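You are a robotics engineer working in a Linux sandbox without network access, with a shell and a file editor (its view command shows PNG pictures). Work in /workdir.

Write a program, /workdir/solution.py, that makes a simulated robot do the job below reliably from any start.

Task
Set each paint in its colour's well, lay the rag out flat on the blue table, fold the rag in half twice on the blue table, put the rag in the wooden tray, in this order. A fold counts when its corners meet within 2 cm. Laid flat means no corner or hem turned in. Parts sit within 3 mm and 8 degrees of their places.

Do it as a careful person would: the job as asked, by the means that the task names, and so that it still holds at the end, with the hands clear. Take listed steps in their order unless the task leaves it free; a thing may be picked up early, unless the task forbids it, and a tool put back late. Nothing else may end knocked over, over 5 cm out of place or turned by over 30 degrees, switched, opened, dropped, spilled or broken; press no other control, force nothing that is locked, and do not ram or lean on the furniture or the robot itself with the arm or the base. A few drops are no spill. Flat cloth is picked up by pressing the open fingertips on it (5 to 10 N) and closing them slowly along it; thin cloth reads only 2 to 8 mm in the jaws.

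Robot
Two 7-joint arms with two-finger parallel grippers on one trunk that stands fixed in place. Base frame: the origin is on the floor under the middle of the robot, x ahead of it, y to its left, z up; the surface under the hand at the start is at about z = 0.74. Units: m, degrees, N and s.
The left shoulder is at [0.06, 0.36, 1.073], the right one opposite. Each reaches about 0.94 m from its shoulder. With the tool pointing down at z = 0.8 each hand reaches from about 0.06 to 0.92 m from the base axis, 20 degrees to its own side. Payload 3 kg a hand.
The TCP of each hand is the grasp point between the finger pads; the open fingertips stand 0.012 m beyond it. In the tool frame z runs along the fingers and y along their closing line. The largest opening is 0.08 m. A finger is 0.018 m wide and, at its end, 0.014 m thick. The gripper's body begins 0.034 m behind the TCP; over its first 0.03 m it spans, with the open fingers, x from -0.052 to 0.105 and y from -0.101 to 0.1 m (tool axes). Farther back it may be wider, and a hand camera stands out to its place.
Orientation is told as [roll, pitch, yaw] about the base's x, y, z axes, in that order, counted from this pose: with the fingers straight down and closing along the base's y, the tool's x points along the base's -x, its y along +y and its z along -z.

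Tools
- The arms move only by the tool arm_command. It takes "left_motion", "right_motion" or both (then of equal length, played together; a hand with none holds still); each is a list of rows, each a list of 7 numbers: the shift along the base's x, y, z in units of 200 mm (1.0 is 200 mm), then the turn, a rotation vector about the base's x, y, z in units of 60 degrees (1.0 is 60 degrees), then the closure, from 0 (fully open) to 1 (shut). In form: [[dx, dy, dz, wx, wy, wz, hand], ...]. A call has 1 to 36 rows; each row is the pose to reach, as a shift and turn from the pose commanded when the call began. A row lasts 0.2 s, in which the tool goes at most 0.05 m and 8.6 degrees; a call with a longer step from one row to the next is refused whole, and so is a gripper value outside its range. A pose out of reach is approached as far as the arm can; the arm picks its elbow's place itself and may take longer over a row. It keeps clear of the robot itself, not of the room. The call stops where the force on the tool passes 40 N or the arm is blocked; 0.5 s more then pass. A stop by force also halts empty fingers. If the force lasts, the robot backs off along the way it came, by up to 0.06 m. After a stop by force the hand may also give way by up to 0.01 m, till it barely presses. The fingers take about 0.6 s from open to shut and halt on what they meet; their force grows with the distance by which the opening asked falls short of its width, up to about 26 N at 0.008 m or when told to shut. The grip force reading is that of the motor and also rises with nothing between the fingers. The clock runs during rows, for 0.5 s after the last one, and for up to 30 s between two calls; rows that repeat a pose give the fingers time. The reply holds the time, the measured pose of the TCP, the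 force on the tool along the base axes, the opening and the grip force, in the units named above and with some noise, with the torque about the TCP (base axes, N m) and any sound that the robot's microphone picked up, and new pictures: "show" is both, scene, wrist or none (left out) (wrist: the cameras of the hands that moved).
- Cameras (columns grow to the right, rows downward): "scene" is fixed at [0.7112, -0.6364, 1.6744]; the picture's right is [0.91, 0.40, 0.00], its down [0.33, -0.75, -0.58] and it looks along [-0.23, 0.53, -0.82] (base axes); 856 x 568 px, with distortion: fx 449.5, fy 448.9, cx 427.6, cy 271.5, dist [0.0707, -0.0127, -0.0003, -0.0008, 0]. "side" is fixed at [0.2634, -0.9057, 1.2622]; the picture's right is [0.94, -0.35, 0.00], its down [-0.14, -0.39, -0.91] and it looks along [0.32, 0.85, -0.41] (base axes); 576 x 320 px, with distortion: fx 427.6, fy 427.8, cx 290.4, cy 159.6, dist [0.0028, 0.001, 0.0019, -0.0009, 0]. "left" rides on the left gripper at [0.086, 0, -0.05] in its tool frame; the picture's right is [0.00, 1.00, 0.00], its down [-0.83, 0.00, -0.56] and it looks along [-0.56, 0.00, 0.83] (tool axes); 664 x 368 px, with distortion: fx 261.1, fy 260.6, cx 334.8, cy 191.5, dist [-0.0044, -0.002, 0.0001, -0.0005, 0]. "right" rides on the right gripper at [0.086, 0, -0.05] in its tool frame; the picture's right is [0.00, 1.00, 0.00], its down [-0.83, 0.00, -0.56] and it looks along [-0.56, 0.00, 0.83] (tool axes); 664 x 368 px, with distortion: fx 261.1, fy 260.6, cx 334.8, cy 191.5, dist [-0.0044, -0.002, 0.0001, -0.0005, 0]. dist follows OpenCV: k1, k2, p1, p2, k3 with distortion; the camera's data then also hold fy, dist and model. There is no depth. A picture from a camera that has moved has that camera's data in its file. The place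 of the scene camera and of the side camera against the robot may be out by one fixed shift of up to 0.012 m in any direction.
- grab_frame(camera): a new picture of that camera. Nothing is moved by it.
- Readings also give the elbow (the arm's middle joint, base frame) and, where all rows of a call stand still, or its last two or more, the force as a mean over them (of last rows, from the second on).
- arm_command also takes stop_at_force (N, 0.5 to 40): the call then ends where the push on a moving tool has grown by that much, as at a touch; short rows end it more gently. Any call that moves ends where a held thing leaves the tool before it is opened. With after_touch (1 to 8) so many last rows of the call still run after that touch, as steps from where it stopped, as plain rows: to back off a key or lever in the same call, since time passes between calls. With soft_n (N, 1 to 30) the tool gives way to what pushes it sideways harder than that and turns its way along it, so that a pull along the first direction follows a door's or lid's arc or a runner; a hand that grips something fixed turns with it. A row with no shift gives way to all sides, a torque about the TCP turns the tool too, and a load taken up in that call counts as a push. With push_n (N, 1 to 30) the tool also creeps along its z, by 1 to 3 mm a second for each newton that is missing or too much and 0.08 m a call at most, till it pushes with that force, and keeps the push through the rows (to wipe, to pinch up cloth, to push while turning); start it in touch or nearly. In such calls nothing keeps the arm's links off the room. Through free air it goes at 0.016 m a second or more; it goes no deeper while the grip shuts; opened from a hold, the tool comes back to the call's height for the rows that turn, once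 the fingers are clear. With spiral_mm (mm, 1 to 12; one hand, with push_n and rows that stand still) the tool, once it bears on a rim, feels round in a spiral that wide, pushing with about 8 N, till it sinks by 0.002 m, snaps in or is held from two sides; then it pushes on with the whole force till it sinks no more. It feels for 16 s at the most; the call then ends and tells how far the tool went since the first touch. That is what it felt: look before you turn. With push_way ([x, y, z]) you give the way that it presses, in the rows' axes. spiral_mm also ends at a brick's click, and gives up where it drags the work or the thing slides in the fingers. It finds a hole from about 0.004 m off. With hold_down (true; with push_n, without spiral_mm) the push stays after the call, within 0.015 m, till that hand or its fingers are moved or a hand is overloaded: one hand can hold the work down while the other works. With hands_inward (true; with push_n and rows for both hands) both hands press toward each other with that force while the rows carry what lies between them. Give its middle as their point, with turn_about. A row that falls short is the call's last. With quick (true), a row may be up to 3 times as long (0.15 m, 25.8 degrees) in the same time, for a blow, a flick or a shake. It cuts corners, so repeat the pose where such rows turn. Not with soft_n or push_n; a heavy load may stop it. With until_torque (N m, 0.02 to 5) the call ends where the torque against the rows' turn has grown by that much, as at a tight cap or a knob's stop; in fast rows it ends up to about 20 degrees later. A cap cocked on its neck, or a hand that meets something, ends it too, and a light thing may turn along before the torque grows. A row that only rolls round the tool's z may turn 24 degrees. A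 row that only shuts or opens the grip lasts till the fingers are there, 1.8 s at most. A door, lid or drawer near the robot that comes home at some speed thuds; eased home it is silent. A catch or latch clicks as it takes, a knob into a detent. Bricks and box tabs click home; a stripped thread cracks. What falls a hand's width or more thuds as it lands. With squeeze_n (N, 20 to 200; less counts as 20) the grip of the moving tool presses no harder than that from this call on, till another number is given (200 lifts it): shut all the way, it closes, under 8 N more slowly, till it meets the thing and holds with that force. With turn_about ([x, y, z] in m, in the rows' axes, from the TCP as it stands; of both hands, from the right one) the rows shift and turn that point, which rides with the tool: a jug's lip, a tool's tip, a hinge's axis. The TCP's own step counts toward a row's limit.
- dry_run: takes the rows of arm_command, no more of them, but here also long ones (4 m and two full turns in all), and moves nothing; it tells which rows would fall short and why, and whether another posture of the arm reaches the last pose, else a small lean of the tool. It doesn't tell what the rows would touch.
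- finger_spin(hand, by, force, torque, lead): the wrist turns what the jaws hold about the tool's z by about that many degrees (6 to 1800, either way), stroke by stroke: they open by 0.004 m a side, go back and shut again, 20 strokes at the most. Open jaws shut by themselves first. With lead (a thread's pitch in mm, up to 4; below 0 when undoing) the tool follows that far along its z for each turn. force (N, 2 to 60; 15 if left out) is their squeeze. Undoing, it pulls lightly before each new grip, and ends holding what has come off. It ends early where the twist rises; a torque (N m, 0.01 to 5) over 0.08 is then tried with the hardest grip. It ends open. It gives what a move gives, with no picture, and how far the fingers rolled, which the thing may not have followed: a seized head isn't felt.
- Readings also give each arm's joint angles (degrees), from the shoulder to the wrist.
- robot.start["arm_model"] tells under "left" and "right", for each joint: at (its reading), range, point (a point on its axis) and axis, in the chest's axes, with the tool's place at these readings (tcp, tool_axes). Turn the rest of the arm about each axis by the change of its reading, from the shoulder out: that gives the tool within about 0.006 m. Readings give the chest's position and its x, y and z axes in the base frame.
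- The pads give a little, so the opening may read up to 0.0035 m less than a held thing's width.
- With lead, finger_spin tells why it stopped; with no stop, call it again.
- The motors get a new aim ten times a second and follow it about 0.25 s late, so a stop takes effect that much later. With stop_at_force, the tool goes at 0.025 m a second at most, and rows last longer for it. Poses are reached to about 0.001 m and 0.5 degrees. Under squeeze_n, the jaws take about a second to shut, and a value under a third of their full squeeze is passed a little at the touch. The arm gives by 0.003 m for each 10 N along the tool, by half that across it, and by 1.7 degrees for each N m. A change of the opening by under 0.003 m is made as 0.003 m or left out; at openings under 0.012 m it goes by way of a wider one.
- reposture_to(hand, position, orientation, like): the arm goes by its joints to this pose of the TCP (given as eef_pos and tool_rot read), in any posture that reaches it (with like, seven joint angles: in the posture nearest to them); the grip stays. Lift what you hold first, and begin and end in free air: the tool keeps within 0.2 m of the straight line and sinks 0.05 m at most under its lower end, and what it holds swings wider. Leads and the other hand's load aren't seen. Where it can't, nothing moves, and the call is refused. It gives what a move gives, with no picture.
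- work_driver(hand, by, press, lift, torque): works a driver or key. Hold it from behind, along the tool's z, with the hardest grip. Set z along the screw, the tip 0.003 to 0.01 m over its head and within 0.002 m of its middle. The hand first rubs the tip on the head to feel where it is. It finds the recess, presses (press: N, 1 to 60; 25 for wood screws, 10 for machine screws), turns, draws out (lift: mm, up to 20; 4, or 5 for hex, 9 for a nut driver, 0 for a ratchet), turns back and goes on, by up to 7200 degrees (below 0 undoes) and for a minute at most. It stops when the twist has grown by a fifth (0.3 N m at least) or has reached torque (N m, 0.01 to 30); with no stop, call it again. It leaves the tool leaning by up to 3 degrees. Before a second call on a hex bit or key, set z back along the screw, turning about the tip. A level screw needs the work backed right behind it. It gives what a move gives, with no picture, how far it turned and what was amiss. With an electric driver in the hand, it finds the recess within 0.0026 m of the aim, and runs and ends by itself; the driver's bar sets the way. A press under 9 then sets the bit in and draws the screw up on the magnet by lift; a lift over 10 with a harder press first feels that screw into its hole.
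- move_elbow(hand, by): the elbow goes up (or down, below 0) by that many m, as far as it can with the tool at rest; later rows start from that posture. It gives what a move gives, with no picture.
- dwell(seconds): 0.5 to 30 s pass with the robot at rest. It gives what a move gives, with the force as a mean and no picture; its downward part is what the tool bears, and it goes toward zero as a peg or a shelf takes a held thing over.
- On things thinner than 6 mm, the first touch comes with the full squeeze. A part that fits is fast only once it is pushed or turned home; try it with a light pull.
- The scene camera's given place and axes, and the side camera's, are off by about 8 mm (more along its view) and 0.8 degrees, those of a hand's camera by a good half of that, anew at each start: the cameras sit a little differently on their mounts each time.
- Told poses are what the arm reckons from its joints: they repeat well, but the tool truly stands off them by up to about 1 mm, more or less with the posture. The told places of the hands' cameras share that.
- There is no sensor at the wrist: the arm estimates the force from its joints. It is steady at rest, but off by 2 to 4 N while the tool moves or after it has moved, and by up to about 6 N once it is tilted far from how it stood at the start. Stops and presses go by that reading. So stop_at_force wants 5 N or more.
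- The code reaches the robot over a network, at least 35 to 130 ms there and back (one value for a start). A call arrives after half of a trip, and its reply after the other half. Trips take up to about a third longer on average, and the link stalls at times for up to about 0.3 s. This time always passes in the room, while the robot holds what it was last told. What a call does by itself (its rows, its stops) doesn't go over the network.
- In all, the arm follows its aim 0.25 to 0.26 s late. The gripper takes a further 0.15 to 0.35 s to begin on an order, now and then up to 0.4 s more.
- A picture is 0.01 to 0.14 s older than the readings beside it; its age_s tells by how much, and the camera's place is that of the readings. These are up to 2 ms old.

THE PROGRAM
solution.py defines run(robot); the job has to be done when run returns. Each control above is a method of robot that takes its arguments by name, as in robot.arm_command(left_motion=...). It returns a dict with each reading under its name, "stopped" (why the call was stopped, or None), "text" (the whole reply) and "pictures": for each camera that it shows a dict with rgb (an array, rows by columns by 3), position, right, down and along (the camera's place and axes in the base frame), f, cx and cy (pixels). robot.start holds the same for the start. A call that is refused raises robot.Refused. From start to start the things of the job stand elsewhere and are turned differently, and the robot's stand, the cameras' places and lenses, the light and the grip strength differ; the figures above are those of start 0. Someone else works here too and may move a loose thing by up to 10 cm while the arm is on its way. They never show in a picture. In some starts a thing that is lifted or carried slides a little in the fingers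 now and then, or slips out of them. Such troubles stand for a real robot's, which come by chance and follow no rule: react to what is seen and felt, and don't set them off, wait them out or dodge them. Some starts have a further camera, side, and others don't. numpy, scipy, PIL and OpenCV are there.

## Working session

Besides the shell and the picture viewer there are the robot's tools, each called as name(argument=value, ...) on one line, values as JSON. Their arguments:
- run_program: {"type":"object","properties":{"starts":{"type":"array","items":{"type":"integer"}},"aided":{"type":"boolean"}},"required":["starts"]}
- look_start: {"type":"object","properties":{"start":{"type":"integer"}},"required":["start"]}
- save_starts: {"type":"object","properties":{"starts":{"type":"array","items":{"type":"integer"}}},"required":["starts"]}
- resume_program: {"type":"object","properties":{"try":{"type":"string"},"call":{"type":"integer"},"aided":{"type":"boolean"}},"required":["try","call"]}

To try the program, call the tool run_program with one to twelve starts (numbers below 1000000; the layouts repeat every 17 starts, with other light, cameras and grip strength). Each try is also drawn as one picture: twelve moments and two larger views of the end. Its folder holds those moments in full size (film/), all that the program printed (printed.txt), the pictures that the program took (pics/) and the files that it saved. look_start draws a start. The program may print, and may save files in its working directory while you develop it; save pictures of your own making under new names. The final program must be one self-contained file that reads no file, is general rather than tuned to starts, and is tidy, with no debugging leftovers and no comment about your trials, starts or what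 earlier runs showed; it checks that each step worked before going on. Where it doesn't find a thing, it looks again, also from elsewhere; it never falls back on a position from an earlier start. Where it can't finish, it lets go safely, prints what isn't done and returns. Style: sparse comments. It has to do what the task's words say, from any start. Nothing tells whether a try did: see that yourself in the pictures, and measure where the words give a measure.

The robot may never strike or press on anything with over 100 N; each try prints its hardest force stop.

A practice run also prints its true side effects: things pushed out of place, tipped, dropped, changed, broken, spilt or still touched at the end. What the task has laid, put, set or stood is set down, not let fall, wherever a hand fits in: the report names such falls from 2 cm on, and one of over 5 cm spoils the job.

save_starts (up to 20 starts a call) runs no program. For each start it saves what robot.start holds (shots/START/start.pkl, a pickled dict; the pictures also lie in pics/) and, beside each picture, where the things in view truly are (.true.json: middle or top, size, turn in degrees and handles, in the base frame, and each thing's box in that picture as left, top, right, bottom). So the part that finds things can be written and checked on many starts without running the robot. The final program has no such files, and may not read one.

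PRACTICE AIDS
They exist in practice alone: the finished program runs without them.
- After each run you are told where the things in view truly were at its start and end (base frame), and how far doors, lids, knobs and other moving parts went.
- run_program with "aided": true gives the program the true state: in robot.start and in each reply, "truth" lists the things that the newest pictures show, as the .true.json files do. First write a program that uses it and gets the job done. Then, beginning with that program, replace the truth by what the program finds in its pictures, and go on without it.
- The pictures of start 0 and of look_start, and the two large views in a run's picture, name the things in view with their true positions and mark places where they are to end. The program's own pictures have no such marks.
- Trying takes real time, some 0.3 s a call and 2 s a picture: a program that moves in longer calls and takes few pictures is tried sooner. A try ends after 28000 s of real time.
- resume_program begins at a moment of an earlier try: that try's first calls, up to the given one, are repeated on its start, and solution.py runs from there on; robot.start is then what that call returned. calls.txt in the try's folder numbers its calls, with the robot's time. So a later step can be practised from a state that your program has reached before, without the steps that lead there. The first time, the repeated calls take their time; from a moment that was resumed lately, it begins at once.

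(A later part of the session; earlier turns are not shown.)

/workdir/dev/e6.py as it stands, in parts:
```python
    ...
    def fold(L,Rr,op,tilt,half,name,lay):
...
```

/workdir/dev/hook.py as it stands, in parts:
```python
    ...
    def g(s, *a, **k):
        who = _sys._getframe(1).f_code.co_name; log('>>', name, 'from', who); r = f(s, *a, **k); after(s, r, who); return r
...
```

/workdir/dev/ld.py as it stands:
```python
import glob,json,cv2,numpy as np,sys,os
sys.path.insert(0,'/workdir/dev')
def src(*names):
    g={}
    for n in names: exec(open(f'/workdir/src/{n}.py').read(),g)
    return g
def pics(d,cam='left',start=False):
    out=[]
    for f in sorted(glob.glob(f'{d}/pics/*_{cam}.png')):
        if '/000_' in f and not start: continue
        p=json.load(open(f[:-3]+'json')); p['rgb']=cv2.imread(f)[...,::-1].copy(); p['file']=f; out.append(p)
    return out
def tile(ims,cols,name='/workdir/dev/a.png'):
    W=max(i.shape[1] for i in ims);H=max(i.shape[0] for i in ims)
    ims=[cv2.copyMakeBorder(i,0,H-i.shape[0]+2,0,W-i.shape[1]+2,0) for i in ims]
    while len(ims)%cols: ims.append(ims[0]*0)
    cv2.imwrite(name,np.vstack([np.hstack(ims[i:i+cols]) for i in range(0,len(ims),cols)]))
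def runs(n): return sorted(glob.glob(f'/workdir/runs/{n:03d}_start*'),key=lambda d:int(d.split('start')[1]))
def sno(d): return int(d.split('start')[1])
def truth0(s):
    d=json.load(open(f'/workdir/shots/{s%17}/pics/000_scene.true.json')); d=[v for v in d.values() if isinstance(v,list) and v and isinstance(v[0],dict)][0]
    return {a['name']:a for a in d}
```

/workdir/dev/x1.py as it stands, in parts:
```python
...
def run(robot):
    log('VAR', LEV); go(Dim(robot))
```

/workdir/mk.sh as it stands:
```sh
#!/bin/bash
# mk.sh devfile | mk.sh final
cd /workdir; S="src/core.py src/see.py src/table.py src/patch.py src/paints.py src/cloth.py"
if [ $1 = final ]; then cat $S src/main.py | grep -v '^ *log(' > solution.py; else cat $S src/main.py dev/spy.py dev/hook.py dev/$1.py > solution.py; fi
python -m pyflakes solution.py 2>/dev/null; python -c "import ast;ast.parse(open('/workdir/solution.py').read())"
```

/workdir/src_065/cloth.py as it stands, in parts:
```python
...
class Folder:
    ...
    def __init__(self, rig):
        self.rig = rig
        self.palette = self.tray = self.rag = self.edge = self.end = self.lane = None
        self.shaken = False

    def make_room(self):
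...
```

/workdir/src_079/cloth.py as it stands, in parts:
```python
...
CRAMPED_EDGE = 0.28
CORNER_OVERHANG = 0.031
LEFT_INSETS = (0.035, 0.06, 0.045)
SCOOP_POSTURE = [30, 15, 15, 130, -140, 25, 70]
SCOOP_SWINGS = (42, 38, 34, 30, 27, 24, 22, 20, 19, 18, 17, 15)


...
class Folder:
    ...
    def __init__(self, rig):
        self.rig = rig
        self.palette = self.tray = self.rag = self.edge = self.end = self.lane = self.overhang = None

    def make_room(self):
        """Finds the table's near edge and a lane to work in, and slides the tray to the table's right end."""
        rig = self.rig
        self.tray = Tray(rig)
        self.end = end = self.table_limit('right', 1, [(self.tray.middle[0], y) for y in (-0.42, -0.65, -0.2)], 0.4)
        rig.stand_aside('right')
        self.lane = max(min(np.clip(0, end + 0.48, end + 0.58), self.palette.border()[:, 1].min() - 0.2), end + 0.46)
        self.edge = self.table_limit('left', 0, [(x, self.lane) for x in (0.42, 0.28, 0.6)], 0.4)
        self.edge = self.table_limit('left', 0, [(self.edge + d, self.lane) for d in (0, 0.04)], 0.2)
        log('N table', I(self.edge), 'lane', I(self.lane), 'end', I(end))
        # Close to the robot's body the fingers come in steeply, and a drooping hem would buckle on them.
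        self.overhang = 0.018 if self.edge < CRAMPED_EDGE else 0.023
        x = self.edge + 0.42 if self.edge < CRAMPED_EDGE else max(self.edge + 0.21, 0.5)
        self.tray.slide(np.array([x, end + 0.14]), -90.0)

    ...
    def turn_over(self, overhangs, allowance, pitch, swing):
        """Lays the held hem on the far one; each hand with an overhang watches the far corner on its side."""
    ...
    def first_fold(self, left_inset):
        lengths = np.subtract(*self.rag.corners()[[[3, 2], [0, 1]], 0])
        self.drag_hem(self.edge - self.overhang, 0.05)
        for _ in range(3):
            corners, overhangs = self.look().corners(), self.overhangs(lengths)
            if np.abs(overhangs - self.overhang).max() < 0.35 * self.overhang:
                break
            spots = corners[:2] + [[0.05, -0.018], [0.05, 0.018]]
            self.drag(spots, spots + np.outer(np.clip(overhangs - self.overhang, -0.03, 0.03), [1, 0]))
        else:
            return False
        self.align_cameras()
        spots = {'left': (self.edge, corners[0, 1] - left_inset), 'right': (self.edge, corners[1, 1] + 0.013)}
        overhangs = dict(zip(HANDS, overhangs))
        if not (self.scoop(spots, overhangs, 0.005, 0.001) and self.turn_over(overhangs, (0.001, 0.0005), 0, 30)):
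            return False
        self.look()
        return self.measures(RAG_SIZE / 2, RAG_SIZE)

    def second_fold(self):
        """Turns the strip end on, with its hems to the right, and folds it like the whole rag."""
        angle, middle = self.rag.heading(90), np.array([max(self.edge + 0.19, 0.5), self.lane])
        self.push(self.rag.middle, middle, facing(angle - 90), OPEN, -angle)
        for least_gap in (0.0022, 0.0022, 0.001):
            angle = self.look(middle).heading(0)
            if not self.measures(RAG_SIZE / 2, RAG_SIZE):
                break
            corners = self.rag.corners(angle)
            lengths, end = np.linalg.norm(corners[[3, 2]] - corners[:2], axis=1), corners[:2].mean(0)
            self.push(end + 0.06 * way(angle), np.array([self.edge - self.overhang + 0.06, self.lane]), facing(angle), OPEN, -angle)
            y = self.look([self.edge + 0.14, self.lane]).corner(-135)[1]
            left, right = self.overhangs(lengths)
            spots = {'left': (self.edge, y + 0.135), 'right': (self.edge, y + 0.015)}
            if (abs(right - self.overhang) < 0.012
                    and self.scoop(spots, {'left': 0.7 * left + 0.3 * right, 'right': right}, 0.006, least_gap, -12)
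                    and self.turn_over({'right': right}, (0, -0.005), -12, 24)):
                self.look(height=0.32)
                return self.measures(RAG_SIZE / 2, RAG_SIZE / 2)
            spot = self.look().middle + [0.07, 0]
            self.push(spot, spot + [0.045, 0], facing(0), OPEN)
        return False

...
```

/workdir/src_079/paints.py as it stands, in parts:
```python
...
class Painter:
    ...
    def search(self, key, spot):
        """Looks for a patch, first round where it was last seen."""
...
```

```bash
cd /workdir/dev; cat > bias.py <<'E'
import subprocess,re,numpy as np,itertools,sys
from scipy.optimize import minimize
np.set_printoptions(precision=1,suppress=True,linewidth=200)
D=[]
for r in sys.argv[1:]:
    for l in subprocess.run(['python','res.py',r],capture_output=True,text=True).stdout.split('\n'):
        m=re.search(r' e(\d+) .*F1 (\S+) (\S+) .*F2 (\S+) (\S+) (\S+) =.* T (\S+) (\S+) (\S+) =',l)
        if m and '<N>' not in l:
            v=np.array([g.split(',') for g in m.groups()[1:]],float); D.append((int(m[1]),v,l.split()[0]))
def mx(P): return max(np.linalg.norm(a-b) for a,b in itertools.combinations(np.vstack([P,[0,0,0]]),2))
def sim(v,d):
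    F=v[2:5].copy(); T=v[5:8].copy()
    s=np.array([[d[1],-d[0]],[-d[1]+d[2],-d[0]+d[3]],[d[2],d[3]]])
    F[:,:2]+=s; T[:,:2]+=np.c_[-s[:,1],s[:,0]]
    return mx(F),mx(T)
for name,sel in (('cramped',lambda e:e<280),('near',lambda e:280<=e<320),('rest',lambda e:e>=320),('near+rest',lambda e:e>=280)):
    V=np.array([v for e,v,s in D if sel(e)]); print(name,len(V)); print(V.mean(0)[:,:2].ravel()); print(V.std(0)[:,:2].ravel())
    cost=lambda d:np.mean([np.mean(np.array(sim(v,d))**4) for v in V])**.25
    d=minimize(cost,np.zeros(4),method='Powell').x
    for x in (np.zeros(4),d):
        M=np.array([sim(v,x) for v in V]); print('  d',x,'mean',M.mean(0),'top F',np.sort(M[:,0])[-4:],'top T',np.sort(M[:,1])[-4:])
E
python bias.py 72 73 78 81
```

```text
cramped 4
[-5.5 -1.  -4.8  1.8 -0.8  4.8  1.8  7.2 -1.8  2.  -2.   4.2 -5.8  6.2 -5.2  0.2]
[2.1 1.2 1.1 1.3 1.5 2.8 0.8 2.9 1.3 3.4 1.6 1.5 2.4 3.1 1.8 2.4]
  d [0. 0. 0. 0.] mean [ 9.5 10.4] top F [ 7.9  8.3  9.3 12.4] top T [ 7.1  8.1 11.6 14.8]
  d [ 3.9  1.6  0.4 -3.1] mean [7.2 9.1] top F [6.1 6.3 7.3 9. ] top T [ 7.8  8.4  9.3 10.8]
near 3
[ 4.   1.3  4.   1.3  2.7 -4.3 13.3  1.   7.7  3.  10.  -0.7 12.   6.   4.7  1.7]
[2.9 0.5 1.4 1.9 0.5 2.5 4.8 2.2 3.9 2.2 2.9 0.9 5.  4.3 3.3 4.6]
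  d [0. 0. 0. 0.] mean [14.3 15.1] top F [10.6 12.1 20.2] top T [ 8.1 17.9 19.4]
  d [-6.3  3.3 -5.5 -0.5] mean [10.3 11.3] top F [ 7.9 10.5 12.5] top T [10.2 10.3 13.3]
rest 33
[ 3.9  1.1  2.5  1.2  2.1 -4.2  8.1  0.1  4.   0.9  5.4 -0.8  2.8  4.3 -1.1  0. ]
[2.5 1.4 2.9 1.3 1.2 2.5 3.2 3.9 3.3 3.7 2.6 1.7 4.  4.9 2.8 5.3]
  d [0. 0. 0. 0.] mean [10.6 10.1] top F [13.9 14.2 14.4 15.8] top T [12.8 13.3 14.9 17.2]
  d [-2.3  2.5 -2.  -1.2] mean [8.9 9.2] top F [11.6 11.7 11.9 12.6] top T [13.2 13.2 13.9 14.5]
near+rest 36
[ 3.9  1.1  2.6  1.2  2.1 -4.2  8.5  0.2  4.3  1.1  5.8 -0.8  3.6  4.4 -0.6  0.2]
[2.6 1.3 2.8 1.4 1.2 2.5 3.7 3.8 3.5 3.7 2.9 1.7 4.9 4.8 3.2 5.2]
  d [0. 0. 0. 0.] mean [10.9 10.5] top F [14.2 14.4 15.8 20.2] top T [14.9 17.2 17.9 19.4]
  d [-3.2  3.  -2.2 -0.8] mean [9.1 9.5] top F [11.5 11.7 13.3 15.2] top T [14.2 14.7 14.7 15.4]
```

```bash
cd /workdir; rm -rf src_081; cp -r src src_081; python - <<'E'
p='src/cloth.py'; s=open(p).read()
s=s.replace("""CORNER_OVERHANG = 0.031
""","""CORNER_OVERHANG = 0.031
# Where the held hem is aimed, counted from the far one, in the first and the second fold.
ALLOWANCES = ((-0.002, 0.0025), (-0.0025, -0.006))
CRAMPED_ALLOWANCES = ((0.0045, 0.002), (0.0, -0.0075))
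""")
s=s.replace("""        self.palette = self.tray = self.rag = self.edge = self.end = self.lane = self.overhang = None
""","""        self.palette = self.tray = self.rag = self.edge = self.end = self.lane = None
        self.overhang, self.allowances = 0.023, ALLOWANCES
""")
s=s.replace("""        # Close to the robot's body the fingers come in steeply, and a drooping hem would buckle on them.
        self.overhang = 0.018 if self.edge < CRAMPED_EDGE else 0.023
        x = self.edge + 0.42 if self.edge < CRAMPED_EDGE else max(self.edge + 0.21, 0.5)
""","""        x = max(self.edge + 0.21, 0.5)
        if self.edge < CRAMPED_EDGE:
            # Close to the robot's body the fingers come in steeply, and a drooping hem would buckle on them.
            x, self.overhang, self.allowances = self.edge + 0.42, 0.018, CRAMPED_ALLOWANCES
""")
s=s.replace("self.turn_over(overhangs, (0.001, 0.0005), 0, 30)","self.turn_over(overhangs, self.allowances[0], 0, 30)")
s=s.replace("self.turn_over({'right': right}, (0, -0.005), -12, 24)","self.turn_over({'right': right}, self.allowances[1], -12, 24)")
open(p,'w').write(s)
E
diff src_081/cloth.py src/cloth.py; echo 'def run(robot): go(robot, paints=False)' > dev/x2.py; ./mk.sh x2; python dev/fake.py | tail -2
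```

```text
9a10,12
> # Where the held hem is aimed, counted from the far one, in the first and the second fold.
> ALLOWANCES = ((-0.002, 0.0025), (-0.0025, -0.006))
> CRAMPED_ALLOWANCES = ((0.0045, 0.002), (0.0, -0.0075))
91c94,95
<         self.palette = self.tray = self.rag = self.edge = self.end = self.lane = self.overhang = None
---
>         self.palette = self.tray = self.rag = self.edge = self.end = self.lane = None
>         self.overhang, self.allowances = 0.023, ALLOWANCES
103,105c107,110
<         # Close to the robot's body the fingers come in steeply, and a drooping hem would buckle on them.
<         self.overhang = 0.018 if self.edge < CRAMPED_EDGE else 0.023
<         x = self.edge + 0.42 if self.edge < CRAMPED_EDGE else max(self.edge + 0.21, 0.5)
---
>         x = max(self.edge + 0.21, 0.5)
>         if self.edge < CRAMPED_EDGE:
>             # Close to the robot's body the fingers come in steeply, and a drooping hem would buckle on them.
>             x, self.overhang, self.allowances = self.edge + 0.42, 0.018, CRAMPED_ALLOWANCES
456c461
<         if not (self.scoop(spots, overhangs, 0.005, 0.001) and self.turn_over(overhangs, (0.001, 0.0005), 0, 30)):
---
>         if not (self.scoop(spots, overhangs, 0.005, 0.001) and self.turn_over(overhangs, self.allowances[0], 0, 30)):
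477c482
<                     and self.turn_over({'right': right}, (0, -0.005), -12, 24)):
---
>                     and self.turn_over({'right': right}, self.allowances[1], -12, 24)):
Done
307 calls
```

run_program(starts=[545,562,579,596,550,567,584,531,532,544,546,538], aided=true)

```text
start 545: the program ran to its end; ended at 459 s after 248 calls; force stops 0; side effects: none; picture: runs/082_start545/film.png
truly, at the start (base frame, m): enamel palette middle [0.578, 0.441, 0.745], turned -78.0 degrees; paint pan middle [0.404, 0.49, 0.751], turned -69.0 degrees; paint pan middle [0.437, 0.404, 0.751], turned -64.0 degrees; paint pan middle [0.371, 0.577, 0.751], turned -74.0 degrees; paint pan middle [0.387, 0.534, 0.751], turned -64.0 degrees; paint pan middle [0.421, 0.447, 0.751], turned -74.0 degrees; rag middle [0.517, 0.194, 0.751], its own corners [[0.376, 0.294, 0.741], [0.38, 0.12, 0.744], [0.659, 0.072, 0.741], [0.654, 0.285, 0.741]], 57% lying open; blue table top [0.645, 0.19, 0.74], turned 90.0 degrees; cloth tray top [0.501, -0.035, 0.745], turned -96.0 degrees; wooden tray middle [0.501, -0.035, 0.755], turned -96.0 degrees; grey paint tray middle [0.404, 0.49, 0.745], turned -69.0 degrees
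truly, at the end (base frame, m): enamel palette middle [0.578, 0.441, 0.745], turned -78.0 degrees; paint pan middle [0.404, 0.49, 0.751], turned -69.0 degrees; paint pan middle [0.437, 0.404, 0.751], turned -64.0 degrees; paint pan middle [0.371, 0.577, 0.751], turned -74.0 degrees; paint pan middle [0.387, 0.534, 0.751], turned -64.0 degrees; paint pan middle [0.421, 0.447, 0.751], turned -74.0 degrees; rag middle [0.495, -0.035, 0.75], its own corners [[0.408, -0.106, 0.75], [0.408, -0.093, 0.751], [0.408, -0.092, 0.753], [0.41, -0.1, 0.746]], 27% lying open; blue table top [0.645, 0.19, 0.74], turned 90.0 degrees; cloth tray top [0.499, -0.027, 0.745], turned -96.0 degrees; grey paint tray middle [0.404, 0.49, 0.745], turned -69.0 degrees
Done

start 562: the program ran to its end; ended at 468 s after 248 calls; force stops 0; side effects: none; picture: runs/082_start562/film.png
truly, at the start (base frame, m): enamel palette middle [0.578, 0.441, 0.745], turned -78.0 degrees; paint pan middle [0.404, 0.49, 0.751], turned -69.0 degrees; paint pan middle [0.437, 0.404, 0.751], turned -64.0 degrees; paint pan middle [0.371, 0.577, 0.751], turned -74.0 degrees; paint pan middle [0.388, 0.534, 0.751], turned -64.0 degrees; paint pan middle [0.421, 0.447, 0.751], turned -74.0 degrees; rag middle [0.517, 0.194, 0.751], its own corners [[0.376, 0.294, 0.741], [0.38, 0.12, 0.744], [0.659, 0.071, 0.741], [0.654, 0.284, 0.741]], 57% lying open; blue table top [0.645, 0.19, 0.74], turned 90.0 degrees; cloth tray top [0.501, -0.035, 0.745], turned -96.0 degrees; wooden tray middle [0.501, -0.035, 0.755], turned -96.0 degrees; grey paint tray middle [0.404, 0.49, 0.745], turned -69.0 degrees
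truly, at the end (base frame, m): enamel palette middle [0.578, 0.441, 0.745], turned -78.0 degrees; paint pan middle [0.404, 0.49, 0.751], turned -69.0 degrees; paint pan middle [0.437, 0.404, 0.751], turned -64.0 degrees; paint pan middle [0.371, 0.577, 0.751], turned -74.0 degrees; paint pan middle [0.388, 0.534, 0.751], turned -64.0 degrees; paint pan middle [0.421, 0.447, 0.751], turned -74.0 degrees; rag middle [0.499, -0.039, 0.751], its own corners [[0.411, -0.108, 0.751], [0.414, -0.097, 0.75], [0.412, -0.096, 0.752], [0.41, -0.1, 0.746]], 26% lying open; blue table top [0.645, 0.19, 0.74], turned 90.0 degrees; cloth tray top [0.502, -0.032, 0.745], turned -97.0 degrees; grey paint tray middle [0.404, 0.49, 0.745], turned -69.0 degrees
Done

start 579: the program ran to its end; ended at 458 s after 248 calls; force stops 0; side effects: none; picture: runs/082_start579/film.png
truly, at the start (base frame, m): enamel palette middle [0.578, 0.441, 0.745], turned -78.0 degrees; paint pan middle [0.404, 0.49, 0.751], turned -69.0 degrees; paint pan middle [0.437, 0.404, 0.751], turned -64.0 degrees; paint pan middle [0.371, 0.577, 0.751], turned -74.0 degrees; paint pan middle [0.387, 0.534, 0.751], turned -64.0 degrees; paint pan middle [0.421, 0.447, 0.751], turned -74.0 degrees; rag middle [0.517, 0.194, 0.751], its own corners [[0.376, 0.294, 0.741], [0.38, 0.12, 0.744], [0.659, 0.072, 0.741], [0.654, 0.285, 0.741]], 57% lying open; blue table top [0.645, 0.19, 0.74], turned 90.0 degrees; cloth tray top [0.501, -0.035, 0.745], turned -96.0 degrees; wooden tray middle [0.501, -0.035, 0.755], turned -96.0 degrees; grey paint tray middle [0.404, 0.49, 0.745], turned -69.0 degrees
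truly, at the end (base frame, m): enamel palette middle [0.578, 0.441, 0.745], turned -78.0 degrees; paint pan middle [0.404, 0.49, 0.751], turned -69.0 degrees; paint pan middle [0.437, 0.404, 0.751], turned -64.0 degrees; paint pan middle [0.371, 0.577, 0.751], turned -74.0 degrees; paint pan middle [0.387, 0.534, 0.751], turned -64.0 degrees; paint pan middle [0.421, 0.447, 0.751], turned -74.0 degrees; rag middle [0.49, -0.04, 0.753], its own corners [[0.414, -0.118, 0.749], [0.416, -0.107, 0.751], [0.413, -0.105, 0.752], [0.416, -0.113, 0.746]], 26% lying open; blue table top [0.645, 0.19, 0.74], turned 90.0 degrees; cloth tray top [0.498, -0.032, 0.745], turned -96.0 degrees; grey paint tray middle [0.404, 0.49, 0.745], turned -69.0 degrees
Done

start 596: the program ran to its end; ended at 451 s after 248 calls; force stops 0; side effects: none; picture: runs/082_start596/film.png
truly, at the start (base frame, m): enamel palette middle [0.578, 0.441, 0.745], turned -78.0 degrees; paint pan middle [0.404, 0.49, 0.751], turned -69.0 degrees; paint pan middle [0.437, 0.404, 0.751], turned -64.0 degrees; paint pan middle [0.371, 0.577, 0.751], turned -74.0 degrees; paint pan middle [0.387, 0.534, 0.751], turned -64.0 degrees; paint pan middle [0.421, 0.447, 0.751], turned -74.0 degrees; rag middle [0.517, 0.194, 0.751], its own corners [[0.376, 0.294, 0.741], [0.38, 0.12, 0.744], [0.659, 0.072, 0.741], [0.654, 0.285, 0.741]], 57% lying open; blue table top [0.645, 0.19, 0.74], turned 90.0 degrees; cloth tray top [0.501, -0.035, 0.745], turned -96.0 degrees; wooden tray middle [0.501, -0.035, 0.755], turned -96.0 degrees; grey paint tray middle [0.404, 0.49, 0.745], turned -69.0 degrees
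truly, at the end (base frame, m): enamel palette middle [0.578, 0.441, 0.745], turned -78.0 degrees; paint pan middle [0.404, 0.49, 0.751], turned -69.0 degrees; paint pan middle [0.437, 0.404, 0.751], turned -64.0 degrees; paint pan middle [0.371, 0.577, 0.751], turned -74.0 degrees; paint pan middle [0.387, 0.534, 0.751], turned -64.0 degrees; paint pan middle [0.421, 0.447, 0.751], turned -74.0 degrees; rag middle [0.494, -0.031, 0.752], its own corners [[0.416, -0.109, 0.749], [0.423, -0.109, 0.75], [0.421, -0.102, 0.751], [0.424, -0.103, 0.746]], 27% lying open; blue table top [0.645, 0.19, 0.74], turned 90.0 degrees; cloth tray top [0.506, -0.031, 0.745], turned -97.0 degrees; grey paint tray middle [0.404, 0.49, 0.745], turned -69.0 degrees
Done

start 550: the program ran to its end; ended at 529 s after 287 calls; force stops 0; side effects: none; picture: runs/082_start550/film.png
truly, at the start (base frame, m): enamel palette middle [0.499, 0.372, 0.745], turned 59.0 degrees; paint pan middle [0.314, 0.455, 0.751], turned -86.0 degrees; paint pan middle [0.321, 0.362, 0.751], turned -81.0 degrees; paint pan middle [0.307, 0.547, 0.751], turned -91.0 degrees; paint pan middle [0.31, 0.501, 0.751], turned -81.0 degrees; paint pan middle [0.317, 0.408, 0.751], turned -91.0 degrees; rag middle [0.467, 0.144, 0.75], its own corners [[0.326, 0.244, 0.741], [0.329, 0.07, 0.744], [0.614, 0.023, 0.741], [0.604, 0.235, 0.741]], 59% lying open; blue table top [0.595, 0.14, 0.74], turned 90.0 degrees; cloth tray top [0.512, -0.154, 0.745], turned -74.0 degrees; wooden tray middle [0.512, -0.154, 0.755], turned -74.0 degrees; grey paint tray middle [0.314, 0.455, 0.745], turned -86.0 degrees
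truly, at the end (base frame, m): enamel palette middle [0.499, 0.372, 0.745], turned 59.0 degrees; paint pan middle [0.314, 0.455, 0.751], turned -86.0 degrees; paint pan middle [0.321, 0.362, 0.751], turned -81.0 degrees; paint pan middle [0.307, 0.547, 0.751], turned -91.0 degrees; paint pan middle [0.31, 0.501, 0.751], turned -81.0 degrees; paint pan middle [0.317, 0.408, 0.751], turned -91.0 degrees; rag middle [0.374, 0.01, 0.745], its own corners [[0.335, -0.087, 0.743], [0.328, -0.086, 0.745], [0.325, -0.085, 0.747], [0.334, -0.088, 0.741]], 27% lying open; blue table top [0.595, 0.14, 0.74], turned 90.0 degrees; cloth tray top [0.511, -0.153, 0.745], turned -74.0 degrees; grey paint tray middle [0.314, 0.455, 0.745], turned -86.0 degrees; wooden tray middle [0.511, -0.153, 0.755], turned -74.0 degrees
Stopped: the rag is too bunched up for two hands
Not done: lay the rag flat, fold the rag twice, put the rag in the wooden tray

start 567: the program ran to its end; ended at 458 s after 260 calls; force stops 0; side effects: none; picture: runs/082_start567/film.png
truly, at the start (base frame, m): enamel palette middle [0.499, 0.372, 0.745], turned 59.0 degrees; paint pan middle [0.314, 0.455, 0.751], turned -86.0 degrees; paint pan middle [0.32, 0.362, 0.751], turned -81.0 degrees; paint pan middle [0.307, 0.548, 0.751], turned -91.0 degrees; paint pan middle [0.31, 0.501, 0.751], turned -81.0 degrees; paint pan middle [0.317, 0.409, 0.751], turned -91.0 degrees; rag middle [0.467, 0.144, 0.75], its own corners [[0.325, 0.244, 0.741], [0.329, 0.07, 0.744], [0.614, 0.023, 0.741], [0.604, 0.236, 0.741]], 59% lying open; blue table top [0.595, 0.14, 0.74], turned 90.0 degrees; cloth tray top [0.512, -0.154, 0.745], turned -74.0 degrees; wooden tray middle [0.512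, -0.154, 0.755], turned -74.0 degrees; grey paint tray middle [0.314, 0.455, 0.745], turned -86.0 degrees
truly, at the end (base frame, m): enamel palette middle [0.499, 0.372, 0.745], turned 59.0 degrees; paint pan middle [0.314, 0.455, 0.751], turned -86.0 degrees; paint pan middle [0.32, 0.362, 0.751], turned -81.0 degrees; paint pan middle [0.307, 0.548, 0.751], turned -91.0 degrees; paint pan middle [0.31, 0.501, 0.751], turned -81.0 degrees; paint pan middle [0.317, 0.409, 0.751], turned -91.0 degrees; rag middle [0.504, -0.152, 0.75], its own corners [[0.455, -0.253, 0.747], [0.452, -0.246, 0.75], [0.45, -0.239, 0.751], [0.451, -0.245, 0.746]], 27% lying open; blue table top [0.595, 0.14, 0.74], turned 90.0 degrees; cloth tray top [0.508, -0.145, 0.745], turned -74.0 degrees; grey paint tray middle [0.314, 0.455, 0.745], turned -86.0 degrees; wooden tray middle [0.508, -0.145, 0.755], turned -74.0 degrees
Done

start 584: the program ran to its end; ended at 453 s after 261 calls; force stops 0; side effects: none; picture: runs/082_start584/film.png
truly, at the start (base frame, m): enamel palette middle [0.499, 0.372, 0.745], turned 59.0 degrees; paint pan middle [0.314, 0.455, 0.751], turned -86.0 degrees; paint pan middle [0.32, 0.362, 0.751], turned -81.0 degrees; paint pan middle [0.307, 0.548, 0.751], turned -91.0 degrees; paint pan middle [0.31, 0.501, 0.751], turned -81.0 degrees; paint pan middle [0.317, 0.409, 0.751], turned -91.0 degrees; rag middle [0.467, 0.144, 0.75], its own corners [[0.325, 0.244, 0.741], [0.329, 0.07, 0.744], [0.614, 0.023, 0.741], [0.604, 0.236, 0.741]], 59% lying open; blue table top [0.595, 0.14, 0.74], turned 90.0 degrees; cloth tray top [0.512, -0.154, 0.745], turned -74.0 degrees; wooden tray middle [0.512, -0.154, 0.755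], turned -74.0 degrees; grey paint tray middle [0.314, 0.455, 0.745], turned -86.0 degrees
truly, at the end (base frame, m): enamel palette middle [0.499, 0.372, 0.745], turned 59.0 degrees; paint pan middle [0.314, 0.455, 0.751], turned -86.0 degrees; paint pan middle [0.32, 0.362, 0.751], turned -81.0 degrees; paint pan middle [0.307, 0.548, 0.751], turned -91.0 degrees; paint pan middle [0.31, 0.501, 0.751], turned -81.0 degrees; paint pan middle [0.317, 0.409, 0.751], turned -91.0 degrees; rag middle [0.514, -0.164, 0.749], its own corners [[0.464, -0.263, 0.748], [0.46, -0.264, 0.751], [0.459, -0.254, 0.752], [0.467, -0.255, 0.746]], 28% lying open; blue table top [0.595, 0.14, 0.74], turned 90.0 degrees; cloth tray top [0.515, -0.157, 0.745], turned -74.0 degrees; grey paint tray middle [0.314, 0.455, 0.745], turned -86.0 degrees; wooden tray middle [0.515, -0.157, 0.755], turned -74.0 degrees
Done

start 531: the program ran to its end; ended at 456 s after 239 calls; force stops 0; side effects: none; picture: runs/082_start531/film.png
truly, at the start (base frame, m): enamel palette middle [0.721, 0.623, 0.745], turned 96.0 degrees; paint pan middle [0.531, 0.595, 0.751], turned -88.0 degrees; paint pan middle [0.535, 0.502, 0.751], turned -83.0 degrees; paint pan middle [0.527, 0.688, 0.751], turned -93.0 degrees; paint pan middle [0.529, 0.641, 0.751], turned -83.0 degrees; paint pan middle [0.533, 0.548, 0.751], turned -93.0 degrees; rag middle [0.667, 0.294, 0.75], its own corners [[0.526, 0.394, 0.741], [0.529, 0.22, 0.744], [0.814, 0.173, 0.741], [0.804, 0.385, 0.741]], 59% lying open; blue table top [0.795, 0.29, 0.74], turned 90.0 degrees; cloth tray top [0.633, 0.043, 0.745], turned -120.0 degrees; grey paint tray middle [0.531, 0.595, 0.745], turned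 -88.0 degrees; wooden tray middle [0.633, 0.043, 0.755], turned -120.0 degrees
truly, at the end (base frame, m): enamel palette middle [0.721, 0.623, 0.745], turned 96.0 degrees; paint pan middle [0.531, 0.595, 0.751], turned -88.0 degrees; paint pan middle [0.535, 0.502, 0.751], turned -83.0 degrees; paint pan middle [0.527, 0.688, 0.751], turned -93.0 degrees; paint pan middle [0.529, 0.641, 0.751], turned -83.0 degrees; paint pan middle [0.533, 0.548, 0.751], turned -93.0 degrees; rag middle [0.622, 0.049, 0.75], its own corners [[0.518, 0.016, 0.751], [0.519, 0.027, 0.753], [0.519, 0.029, 0.754], [0.517, 0.025, 0.746]], 27% lying open; blue table top [0.795, 0.29, 0.74], turned 90.0 degrees; cloth tray top [0.629, 0.051, 0.745], turned -120.0 degrees; grey paint tray middle [0.531, 0.595, 0.745], turned -88.0 degrees
Done

start 532: the program ran to its end; ended at 442 s after 239 calls; force stops 0; side effects: none; picture: runs/082_start532/film.png
truly, at the start (base frame, m): enamel palette middle [0.686, 0.438, 0.745], turned 100.0 degrees; paint pan middle [0.531, 0.524, 0.751], turned -98.0 degrees; paint pan middle [0.518, 0.432, 0.751], turned -93.0 degrees; paint pan middle [0.544, 0.616, 0.751], turned -103.0 degrees; paint pan middle [0.537, 0.57, 0.751], turned -93.0 degrees; paint pan middle [0.525, 0.478, 0.751], turned -103.0 degrees; rag middle [0.667, 0.194, 0.75], its own corners [[0.525, 0.294, 0.741], [0.529, 0.12, 0.744], [0.814, 0.073, 0.741], [0.804, 0.286, 0.741]], 59% lying open; blue table top [0.795, 0.19, 0.74], turned 90.0 degrees; cloth tray top [0.665, -0.062, 0.745], turned -94.0 degrees; grey paint tray middle [0.531, 0.524, 0.745], turned -98.0 degrees; wooden tray middle [0.665, -0.062, 0.755], turned -94.0 degrees
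truly, at the end (base frame, m): enamel palette middle [0.686, 0.438, 0.745], turned 100.0 degrees; paint pan middle [0.531, 0.524, 0.751], turned -98.0 degrees; paint pan middle [0.518, 0.432, 0.751], turned -93.0 degrees; paint pan middle [0.544, 0.616, 0.751], turned -103.0 degrees; paint pan middle [0.537, 0.57, 0.751], turned -93.0 degrees; paint pan middle [0.525, 0.478, 0.751], turned -103.0 degrees; rag middle [0.659, -0.083, 0.751], its own corners [[0.577, -0.159, 0.751], [0.581, -0.151, 0.752], [0.578, -0.15, 0.754], [0.577, -0.154, 0.746]], 27% lying open; blue table top [0.795, 0.19, 0.74], turned 90.0 degrees; cloth tray top [0.664, -0.067, 0.745], turned -93.0 degrees; grey paint tray middle [0.531, 0.524, 0.745], turned -98.0 degrees
Done

start 544: the program ran to its end; ended at 447 s after 237 calls; force stops 0; side effects: none; picture: runs/082_start544/film.png
truly, at the start (base frame, m): enamel palette middle [0.623, 0.586, 0.745], turned 150.0 degrees; paint pan middle [0.438, 0.526, 0.751], turned -86.0 degrees; paint pan middle [0.444, 0.433, 0.751], turned -81.0 degrees; paint pan middle [0.431, 0.619, 0.751], turned -91.0 degrees; paint pan middle [0.434, 0.572, 0.751], turned -81.0 degrees; paint pan middle [0.441, 0.48, 0.751], turned -91.0 degrees; rag middle [0.567, 0.194, 0.751], its own corners [[0.426, 0.294, 0.741], [0.43, 0.12, 0.744], [0.711, 0.072, 0.741], [0.704, 0.285, 0.741]], 58% lying open; blue table top [0.695, 0.19, 0.74], turned 90.0 degrees; cloth tray top [0.554, -0.078, 0.745], turned -62.0 degrees; wooden tray middle [0.554, -0.078, 0.755], turned -62.0 degrees; grey paint tray middle [0.438, 0.526, 0.745], turned -86.0 degrees
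truly, at the end (base frame, m): enamel palette middle [0.623, 0.586, 0.745], turned 150.0 degrees; paint pan middle [0.438, 0.526, 0.751], turned -86.0 degrees; paint pan middle [0.444, 0.433, 0.751], turned -81.0 degrees; paint pan middle [0.431, 0.619, 0.751], turned -91.0 degrees; paint pan middle [0.434, 0.572, 0.751], turned -81.0 degrees; paint pan middle [0.441, 0.48, 0.751], turned -91.0 degrees; rag middle [0.557, -0.084, 0.75], its own corners [[0.529, -0.19, 0.748], [0.525, -0.186, 0.751], [0.523, -0.184, 0.752], [0.528, -0.187, 0.746]], 27% lying open; blue table top [0.695, 0.19, 0.74], turned 90.0 degrees; cloth tray top [0.557, -0.076, 0.745], turned -62.0 degrees; grey paint tray middle [0.438, 0.526, 0.745], turned -86.0 degrees; wooden tray middle [0.557, -0.076, 0.755], turned -62.0 degrees
Done

start 546: the program ran to its end; ended at 447 s after 238 calls; force stops 0; side effects: none; picture: runs/082_start546/film.png
truly, at the start (base frame, m): enamel palette middle [0.778, 0.439, 0.745], turned 165.0 degrees; paint pan middle [0.573, 0.366, 0.751], turned -85.0 degrees; paint pan middle [0.582, 0.273, 0.751], turned -80.0 degrees; paint pan middle [0.564, 0.458, 0.751], turned -90.0 degrees; paint pan middle [0.569, 0.412, 0.751], turned -80.0 degrees; paint pan middle [0.577, 0.32, 0.751], turned -90.0 degrees; rag middle [0.717, 0.095, 0.752], its own corners [[0.575, 0.195, 0.741], [0.58, 0.019, 0.744], [0.859, -0.027, 0.741], [0.854, 0.186, 0.741]], 57% lying open; blue table top [0.845, 0.09, 0.74], turned 90.0 degrees; cloth tray top [0.777, -0.135, 0.745], turned -116.0 degrees; grey paint tray middle [0.573, 0.366, 0.745], turned -85.0 degrees; wooden tray middle [0.777, -0.135, 0.755], turned -116.0 degrees
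truly, at the end (base frame, m): enamel palette middle [0.778, 0.439, 0.745], turned 165.0 degrees; paint pan middle [0.573, 0.366, 0.751], turned -85.0 degrees; paint pan middle [0.582, 0.273, 0.751], turned -80.0 degrees; paint pan middle [0.564, 0.458, 0.751], turned -90.0 degrees; paint pan middle [0.569, 0.412, 0.751], turned -80.0 degrees; paint pan middle [0.577, 0.32, 0.751], turned -90.0 degrees; rag middle [0.764, -0.133, 0.75], its own corners [[0.657, -0.167, 0.75], [0.658, -0.174, 0.751], [0.665, -0.166, 0.752], [0.67, -0.166, 0.746]], 27% lying open; blue table top [0.845, 0.09, 0.74], turned 90.0 degrees; cloth tray top [0.773, -0.133, 0.745], turned -116.0 degrees; grey paint tray middle [0.573, 0.366, 0.745], turned -85.0 degrees
Done

start 538: the program ran to its end; ended at 443 s after 239 calls; force stops 0; side effects: none; picture: runs/082_start538/film.png
truly, at the start (base frame, m): enamel palette middle [0.632, 0.472, 0.745], turned -14.0 degrees; paint pan middle [0.429, 0.47, 0.751], turned -98.0 degrees; paint pan middle [0.416, 0.378, 0.751], turned -93.0 degrees; paint pan middle [0.442, 0.562, 0.751], turned -103.0 degrees; paint pan middle [0.435, 0.516, 0.751], turned -93.0 degrees; paint pan middle [0.423, 0.424, 0.751], turned -103.0 degrees; rag middle [0.567, 0.144, 0.75], its own corners [[0.425, 0.244, 0.741], [0.429, 0.07, 0.744], [0.714, 0.023, 0.741], [0.704, 0.236, 0.741]], 59% lying open; blue table top [0.695, 0.14, 0.74], turned 90.0 degrees; cloth tray top [0.485, -0.171, 0.745], turned -91.0 degrees; wooden tray middle [0.485, -0.171, 0.755], turned -91.0 degrees; grey paint tray middle [0.429, 0.47, 0.745], turned -98.0 degrees
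truly, at the end (base frame, m): enamel palette middle [0.632, 0.472, 0.745], turned -14.0 degrees; paint pan middle [0.429, 0.47, 0.751], turned -98.0 degrees; paint pan middle [0.416, 0.378, 0.751], turned -93.0 degrees; paint pan middle [0.442, 0.562, 0.751], turned -103.0 degrees; paint pan middle [0.435, 0.516, 0.751], turned -93.0 degrees; paint pan middle [0.423, 0.424, 0.751], turned -103.0 degrees; rag middle [0.482, -0.181, 0.75], its own corners [[0.408, -0.263, 0.747], [0.402, -0.252, 0.751], [0.4, -0.25, 0.753], [0.404, -0.258, 0.746]], 28% lying open; blue table top [0.695, 0.14, 0.74], turned 90.0 degrees; cloth tray top [0.488, -0.166, 0.745], turned -90.0 degrees; grey paint tray middle [0.429, 0.47, 0.745], turned -98.0 degrees; wooden tray middle [0.488, -0.166, 0.755], turned -90.0 degrees
Done
```

```bash
cd /workdir/dev; python res.py 82; python bias.py 82
```

```text
531 e446 s42 F1 -5,4,7 1,3,1 s42 | F2 5,5,6 0,-2,7 -1,-2,9 =9 s42 | T 1,9,5 -2,0,7 -2,-1,8 =12 t456/942
532 e446 s42 F1 -1,4,7 -1,4,2 s42 | F2 5,0,5 -2,-1,6 -2,-3,8 =8 s42 | T 3,3,5 -4,0,6 -3,-3,8 =10 t441/925
538 e345 s42 F1 -4,2,6 0,3,2 s42 | F2 4,4,1 -3,-1,5 -4,-3,7 =12 s42 | T 0,5,1 -2,-5,5 -2,-9,7 =16 t442/936
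544 e345 s42 F1 -3,3,1 0,5,2 s42 | F2 3,2,1 -1,-1,4 -1,-1,7 =7 s42 | T 3,2,2 0,-2,5 -1,-5,6 =10 t446/927
545 e295 s30 F1 -2,3,5 1,6,2 s30 | F2 3,2,4 -4,0,5 -5,0,6 =8 s30 | T 4,3,4 -2,-6,5 -2,-7,7 =13 t458/987
546 e496 s42 F1 7,5,6 7,2,0 s42 | F2 5,-8,5 16,-3,4 10,0,7 =16 s42 | T 11,-2,4 14,4,4 5,-1,6 =15 t447/964
550 e245 s18 F1 -3,-2,6 1,3,1 s18 | F2 1,2,1 -2,-4,5 -4,-5,8 =11 !! TROUBLE the rag is too bunched up for two hands t529/1066
562 e295 s30 F1 -3,3,5 -1,4,2 s30 | F2 4,4,4 -3,4,5 -3,2,7 =7 s30 | T 4,6,5 -4,0,4 -2,-1,6 =11 t468/999
567 e246 s18 F1 -6,3,6 5,5,1 s18 | F2 7,5,1 7,1,4 -1,1,5 =9 s42 | T 4,7,1 1,2,4 -3,-3,5 =14 t458/998
579 e295 s30 F1 -1,0,7 -2,1,2 s30 | F2 2,1,6 -2,2,6 -5,-1,8 =9 s30 | T 3,2,3 -3,-4,6 -2,-8,7 =13 t457/958
584 e245 s18 F1 2,2,4 3,2,1 s17 | F2 5,-2,2 8,-5,5 1,-5,6 =10 s42 | T 8,1,2 11,-1,5 2,-7,6 =12 t453/989
596 e295 s30 F1 4,0,6 -2,0,2 s30 | F2 1,-5,4 7,1,5 2,-2,7 =8 s30 | T 9,0,3 3,4,4 1,-1,5 =10 t451/948
cramped 2
[-2.   2.5  4.   3.5  6.   1.5  7.5 -2.   0.  -2.   6.   4.   6.   0.5 -0.5 -5. ]
[4.  0.5 1.  1.5 1.  3.5 0.5 3.  1.  3.  2.  3.  5.  1.5 2.5 2. ]
  d [0. 0. 0. 0.] mean [10.2 12.5] top F [ 9.8 10.7] top T [12.1 12.8]
  d [-3.6 -1.3  0.4  0. ] mean [10.8  9.5] top F [10.6 11. ] top T [9.1 9.8]
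near 4
[-0.5  1.5 -1.   2.8  2.5  0.5 -0.5  1.8 -2.8 -0.2  5.   2.8 -1.5 -1.5 -1.2 -4.2]
[2.7 1.5 1.2 2.4 1.1 3.4 4.4 1.5 2.9 1.5 2.3 2.2 2.7 3.8 1.3 3.3]
  d [0. 0. 0. 0.] mean [ 8.6 10.9] top F [7.9 8.5 8.7 9.5] top T [ 9.5 10.  11.9 12. ]
  d [-1.2  0.1  2.8 -1.1] mean [8.6 8.5] top F [ 7.1  7.7  8.6 11. ] top T [8.3 8.3 8.7 8.8]
rest 5
[-1.2  3.6  1.4  3.4  4.4  0.6  2.  -1.6  0.4 -1.8  3.6  3.4  1.2 -0.6 -0.6 -3.8]
[4.3 1.  2.9 1.  0.8 4.6 7.1 0.8 4.9 1.2 3.9 3.6 6.5 2.9 2.9 3. ]
  d [0. 0. 0. 0.] mean [11.1 11.9] top F [ 8.8  9.7 12.2 16.8] top T [ 9.1 10.9 15.1 15.4]
  d [-1.8 -1.  -0.2  2.3] mean [10.8 11.1] top F [ 8.3  9.9 11.4 17.3] top T [10.1 10.3 11.7 14.7]
near+rest 9
[-0.9  2.7  0.3  3.1  3.6  0.6  0.9 -0.1 -1.  -1.1  4.2  3.1  0.  -1.  -0.9 -4. ]
[3.7 1.6 2.6 1.8 1.3 4.1 6.2 2.  4.4 1.5 3.4 3.1 5.4 3.4 2.3 3.1]
  d [0. 0. 0. 0.] mean [10.  11.4] top F [ 9.5  9.7 12.2 16.8] top T [11.9 12.  15.1 15.4]
  d [-1.8 -0.4  0.8  0.8] mean [10.2 10.4] top F [10.2 10.2 12.1 17.7] top T [10.4 10.5 13.1 14.2]
```

```bash
cd /workdir/runs/082_start550; grep -n "^N \|^SEE\|^UV\|^>> \|TROUBLE\|STOP\|TEXT\|TRAY" log.txt | sed -n '/second_fold True/,$p' | cut -c1-200 | head -60
```

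```text
487:N second_fold True
493:>> take_square from fold_and_stow
498:    STOP stopped in row 1 (right hand): the force on the tool changed by as much as was asked; the commanded pose now lies on the row's line, as far along as the tool got
503:>> look from take_square
507:SEE take_square1 u [ 70  34 246 241] v [-374 -432 -434 -405] size [166 163] angle -44.3 area 0.24
508:UV take_square1 u [146 139 137 144] v [-520 -522 -521 -521] z [2 6 8 1] max 10 top 33 open 0.27
513:    STOP stopped in row 1 (right hand): the force on the tool changed by as much as was asked; the commanded pose now lies on the row's line, as far along as the tool got
518:>> find from take_square
522:TRAY [ 666 -419] -90 (array([-1, -6]), 0.0)
523:>> look from take_square
527:SEE take_square2 u [ 58  40 252 246] v [-461 -502 -505 -475] size [166 163] angle -45.0 area 0.227
528:UV take_square2 u [150 143 141 148] v [-590 -592 -591 -590] z [-2  2  5 -6] max 13 top 33 open 0.28
529:>> look from take_square
533:SEE take_square3 u [ 35  38 252 241] v [-481 -501 -504 -469] size [164 168] angle 45.0 area 0.232
534:UV take_square3 u [150 143 141 148] v [-590 -592 -591 -590] z [-2  2  5 -6] max 13 top 33 open 0.28
539:    STOP stopped in row 1 (right hand): the force on the tool changed by as much as was asked; the commanded pose now lies on the row's line, as far along as the tool got
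544:>> look from take_square
548:SEE take_square4 u [ 61  79 248 241] v [-388 -475 -437 -407] size [165 161] angle -45.0 area 0.239
549:UV take_square4 u [146 139 137 144] v [-523 -525 -524 -524] z [2 6 8 1] max 10 top 32 open 0.27
554:    STOP stopped in row 1 (right hand): the force on the tool changed by as much as was asked; the commanded pose now lies on the row's line, as far along as the tool got
559:>> find from take_square
563:TRAY [ 666 -420] -90 (array([-1, -7]), 0.0)
564:>> look from take_square
568:SEE take_square5 u [ 79  37 251 248] v [-438 -498 -502 -476] size [166 161] angle -44.3 area 0.226
569:UV take_square5 u [149 142 140 148] v [-589 -591 -590 -589] z [-1  3  6 -5] max 13 top 32 open 0.28
570:>> look from take_square
574:SEE take_square6 u [ 73  40 247 247] v [-440 -503 -503 -474] size [165 165] angle -45.0 area 0.232
575:UV take_square6 u [149 142 140 148] v [-589 -591 -590 -589] z [-1  3  6 -5] max 13 top 32 open 0.28
580:    STOP stopped in row 1 (right hand): the force on the tool changed by as much as was asked; the commanded pose now lies on the row's line, as far along as the tool got
585:>> look from take_square
589:SEE take_square7 u [ 77  34 246 242] v [-371 -431 -436 -405] size [165 161] angle -44.3 area 0.24
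590:UV take_square7 u [147 140 138 146] v [-522 -524 -523 -523] z [2 6 8 1] max 10 top 32 open 0.27
595:    STOP stopped in row 1 (right hand): the force on the tool changed by as much as was asked; the commanded pose now lies on the row's line, as far along as the tool got
600:>> find from take_square
604:TRAY [ 665 -420] -90 (array([-2, -7]), 0.0)
605:>> look from take_square
609:SEE take_square8 u [ 80  39 251 253] v [-438 -500 -503 -480] size [166 162] angle -44.3 area 0.227
610:UV take_square8 u [150 143 141 149] v [-590 -591 -590 -590] z [-1  3  6 -5] max 13 top 32 open 0.28
611:>> look from take_square
615:SEE take_square9 u [ 72  36 246 243] v [-444 -498 -506 -471] size [165 164] angle -45.0 area 0.232
616:UV take_square9 u [150 143 141 149] v [-590 -591 -590 -590] z [-1  3  6 -5] max 13 top 32 open 0.28
617:N take_square False
618:>> lay_flat from fold_and_stow
619:>> look from draw_on_table
623:SEE draw_on_table2 u [ 75  36 244 241] v [-440 -498 -507 -467] size [166 164] angle -44.5 area 0.232
624:UV draw_on_table2 u [150 143 141 149] v [-590 -591 -590 -590] z [-1  3  6 -5] max 13 top 32 open 0.28
629:    STOP stopped in row 1 (right hand): the force on the tool changed by as much as was asked; the commanded pose now lies on the row's line, as far along as the tool got
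636:>> look from draw_on_table
642:SEE draw_on_table3 u [ 76  34 251 247] v [ -1 -60 -68 -33] size [170 167] angle -44.7 area 0.256
643:UV draw_on_table3 u [150 143 141 148] v [-157 -159 -158 -158] z [2 6 8 1] max 10 top 32 open 0.27
644:TROUBLE the rag is too bunched up for two hands
657:>> find from slide
661:TRAY [ 666 -419] -90 (array([-1, -6]), 0.0)
674:>> find from slide
678:TRAY [ 511 -158] -74 (array([ 0, -5]), -0.3)
681:N time 529.1 267 1066
```

```bash
cd /workdir/runs/082_start550; sed -n '487,530p' log.txt | cut -c1-170; grep -n "N align\|N table" log.txt; python - <<'E'
import cv2,numpy as np
cv2.imwrite('/workdir/dev/a.png',np.hstack([cv2.imread(f't_take_square{i}.png') for i in (1,2,3)]))
E
```

```text
N second_fold True
#190 t=370.7 (3s) 11 
    l [0.4498, 0.4199, 1.0001] [0.2, 0.1, -59.6] F=[-1.6, -1.1, 0.8] gap=0.0796 gf=0.1 q=[-7, -21, -1, 152, -1, 49, -68]
#191 t=373.5 (3s) 10 
    r [0.4493, -0.5549, 0.8504] [-0.1, 33.9, -0.3] F=[-0.5, 0.5, -1.1] gap=0.0796 gf=0.1 q=[-17, 20, -5, 126, -11, 66, -14]
#192 pic right
>> take_square from fold_and_stow
#193 t=378.7 (5s) 21 
    r [0.4659, -0.0037, 0.785] [0.0, 0.0, 138.0] F=[-1.1, 0.2, -1.0] gap=0.0706 gf=0.0 q=[12, 32, 27, 126, -32, 28, -75]
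#194 t=380.9 (5s) 1 stop_at_force=6
    r [0.4669, -0.0032, 0.7567] [0.0, 0.1, 138.0] F=[0.0, -0.3, 1.0] gap=0.0698 gf=0.0 q=[14, 36, 24, 125, -34, 25, -73]
    STOP stopped in row 1 (right hand): the force on the tool changed by as much as was asked; the commanded pose now lies on the row's line, as far along as the tool got
#195 t=388.7 (43s) 36 push_n=4 push_way=[0, 0, -1]
    r [0.3855, -0.4147, 0.7562] [0.0, -0.3, 89.9] F=[-1.2, 3.8, 3.1] gap=0.0695 gf=0.0 q=[-20, 18, 0, 162, -39, 0, -70]
#196 t=390.1 (7s) 4 
    r [0.3855, -0.4157, 0.8153] [-0.1, -0.4, 90.0] F=[-0.8, 0.8, -1.9] gap=0.0698 gf=0.2 q=[-48, 3, 36, 168, -6, 10, -96]
>> look from take_square
#197 t=393.6 (3s) 14 
    r [0.4613, -0.415, 0.9703] [-0.1, 34.0, -0.1] F=[-1.6, 1.5, -1.2] gap=0.0796 gf=0.0 q=[-68, 9, 63, 127, -10, 83, 1]
#198 pic right
SEE take_square1 u [ 70  34 246 241] v [-374 -432 -434 -405] size [166 163] angle -44.3 area 0.24
UV take_square1 u [146 139 137 144] v [-520 -522 -521 -521] z [2 6 8 1] max 10 top 33 open 0.27
#199 t=397.7 (4s) 15 
    r [0.3809, -0.4539, 0.7854] [-0.1, 0.2, 90.6] F=[-1.4, 0.2, 0.7] gap=0.0598 gf=0.1 q=[-44, 12, 18, 164, -36, 6, -80]
#200 t=399.9 (6s) 1 stop_at_force=6
    r [0.3819, -0.4545, 0.7572] [-0.1, 0.2, 90.6] F=[-2.4, 0.1, 5.2] gap=0.0598 gf=0.4 q=[-31, 19, 3, 160, -48, 2, -70]
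    STOP stopped in row 1 (right hand): the force on the tool changed by as much as was asked; the commanded pose now lies on the row's line, as far along as the tool got
#201 t=401.9 (10s) 7 push_n=4 push_way=[0, 0, -1]
    r [0.3872, -0.5244, 0.7576] [0.0, 0.1, 90.0] F=[-1.7, 3.6, 3.8] gap=0.0598 gf=0.0 q=[-47, 20, 10, 156, -43, 5, -84]
#202 t=403.4 (5s) 4 
    r [0.3862, -0.5251, 0.8156] [0.0, 0.0, 89.9] F=[0.2, 0.7, -0.4] gap=0.0598 gf=0.1 q=[-66, 7, 35, 161, -18, 14, -104]
>> find from take_square
#203 t=407.0 (3s) 14 
    r [0.7118, -0.4103, 1.0574] [-0.6, 27.0, -0.1] F=[-0.5, 0.8, -2.0] gap=0.0788 gf=0.0 q=[-22, 49, 37, 52, -25, 113, 6]
#204 pic right
TRAY [ 666 -419] -90 (array([-1, -6]), 0.0)
>> look from take_square
#205 t=409.7 (2s) 8 
    r [0.4618, -0.4853, 0.9708] [-0.2, 34.0, -0.3] F=[1.3, 1.7, -0.9] gap=0.0788 gf=0.1 q=[-55, 8, 42, 125, -12, 83, -6]
#206 pic right
SEE take_square2 u [ 58  40 252 246] v [-461 -502 -505 -475] size [166 163] angle -45.0 area 0.227
UV take_square2 u [150 143 141 148] v [-590 -592 -591 -590] z [-2  2  5 -6] max 13 top 33 open 0.28
>> look from take_square
#207 t=411.8 (2s) 5 
42:N table 245 lane 0 end -555
313:N align [6 1]
```

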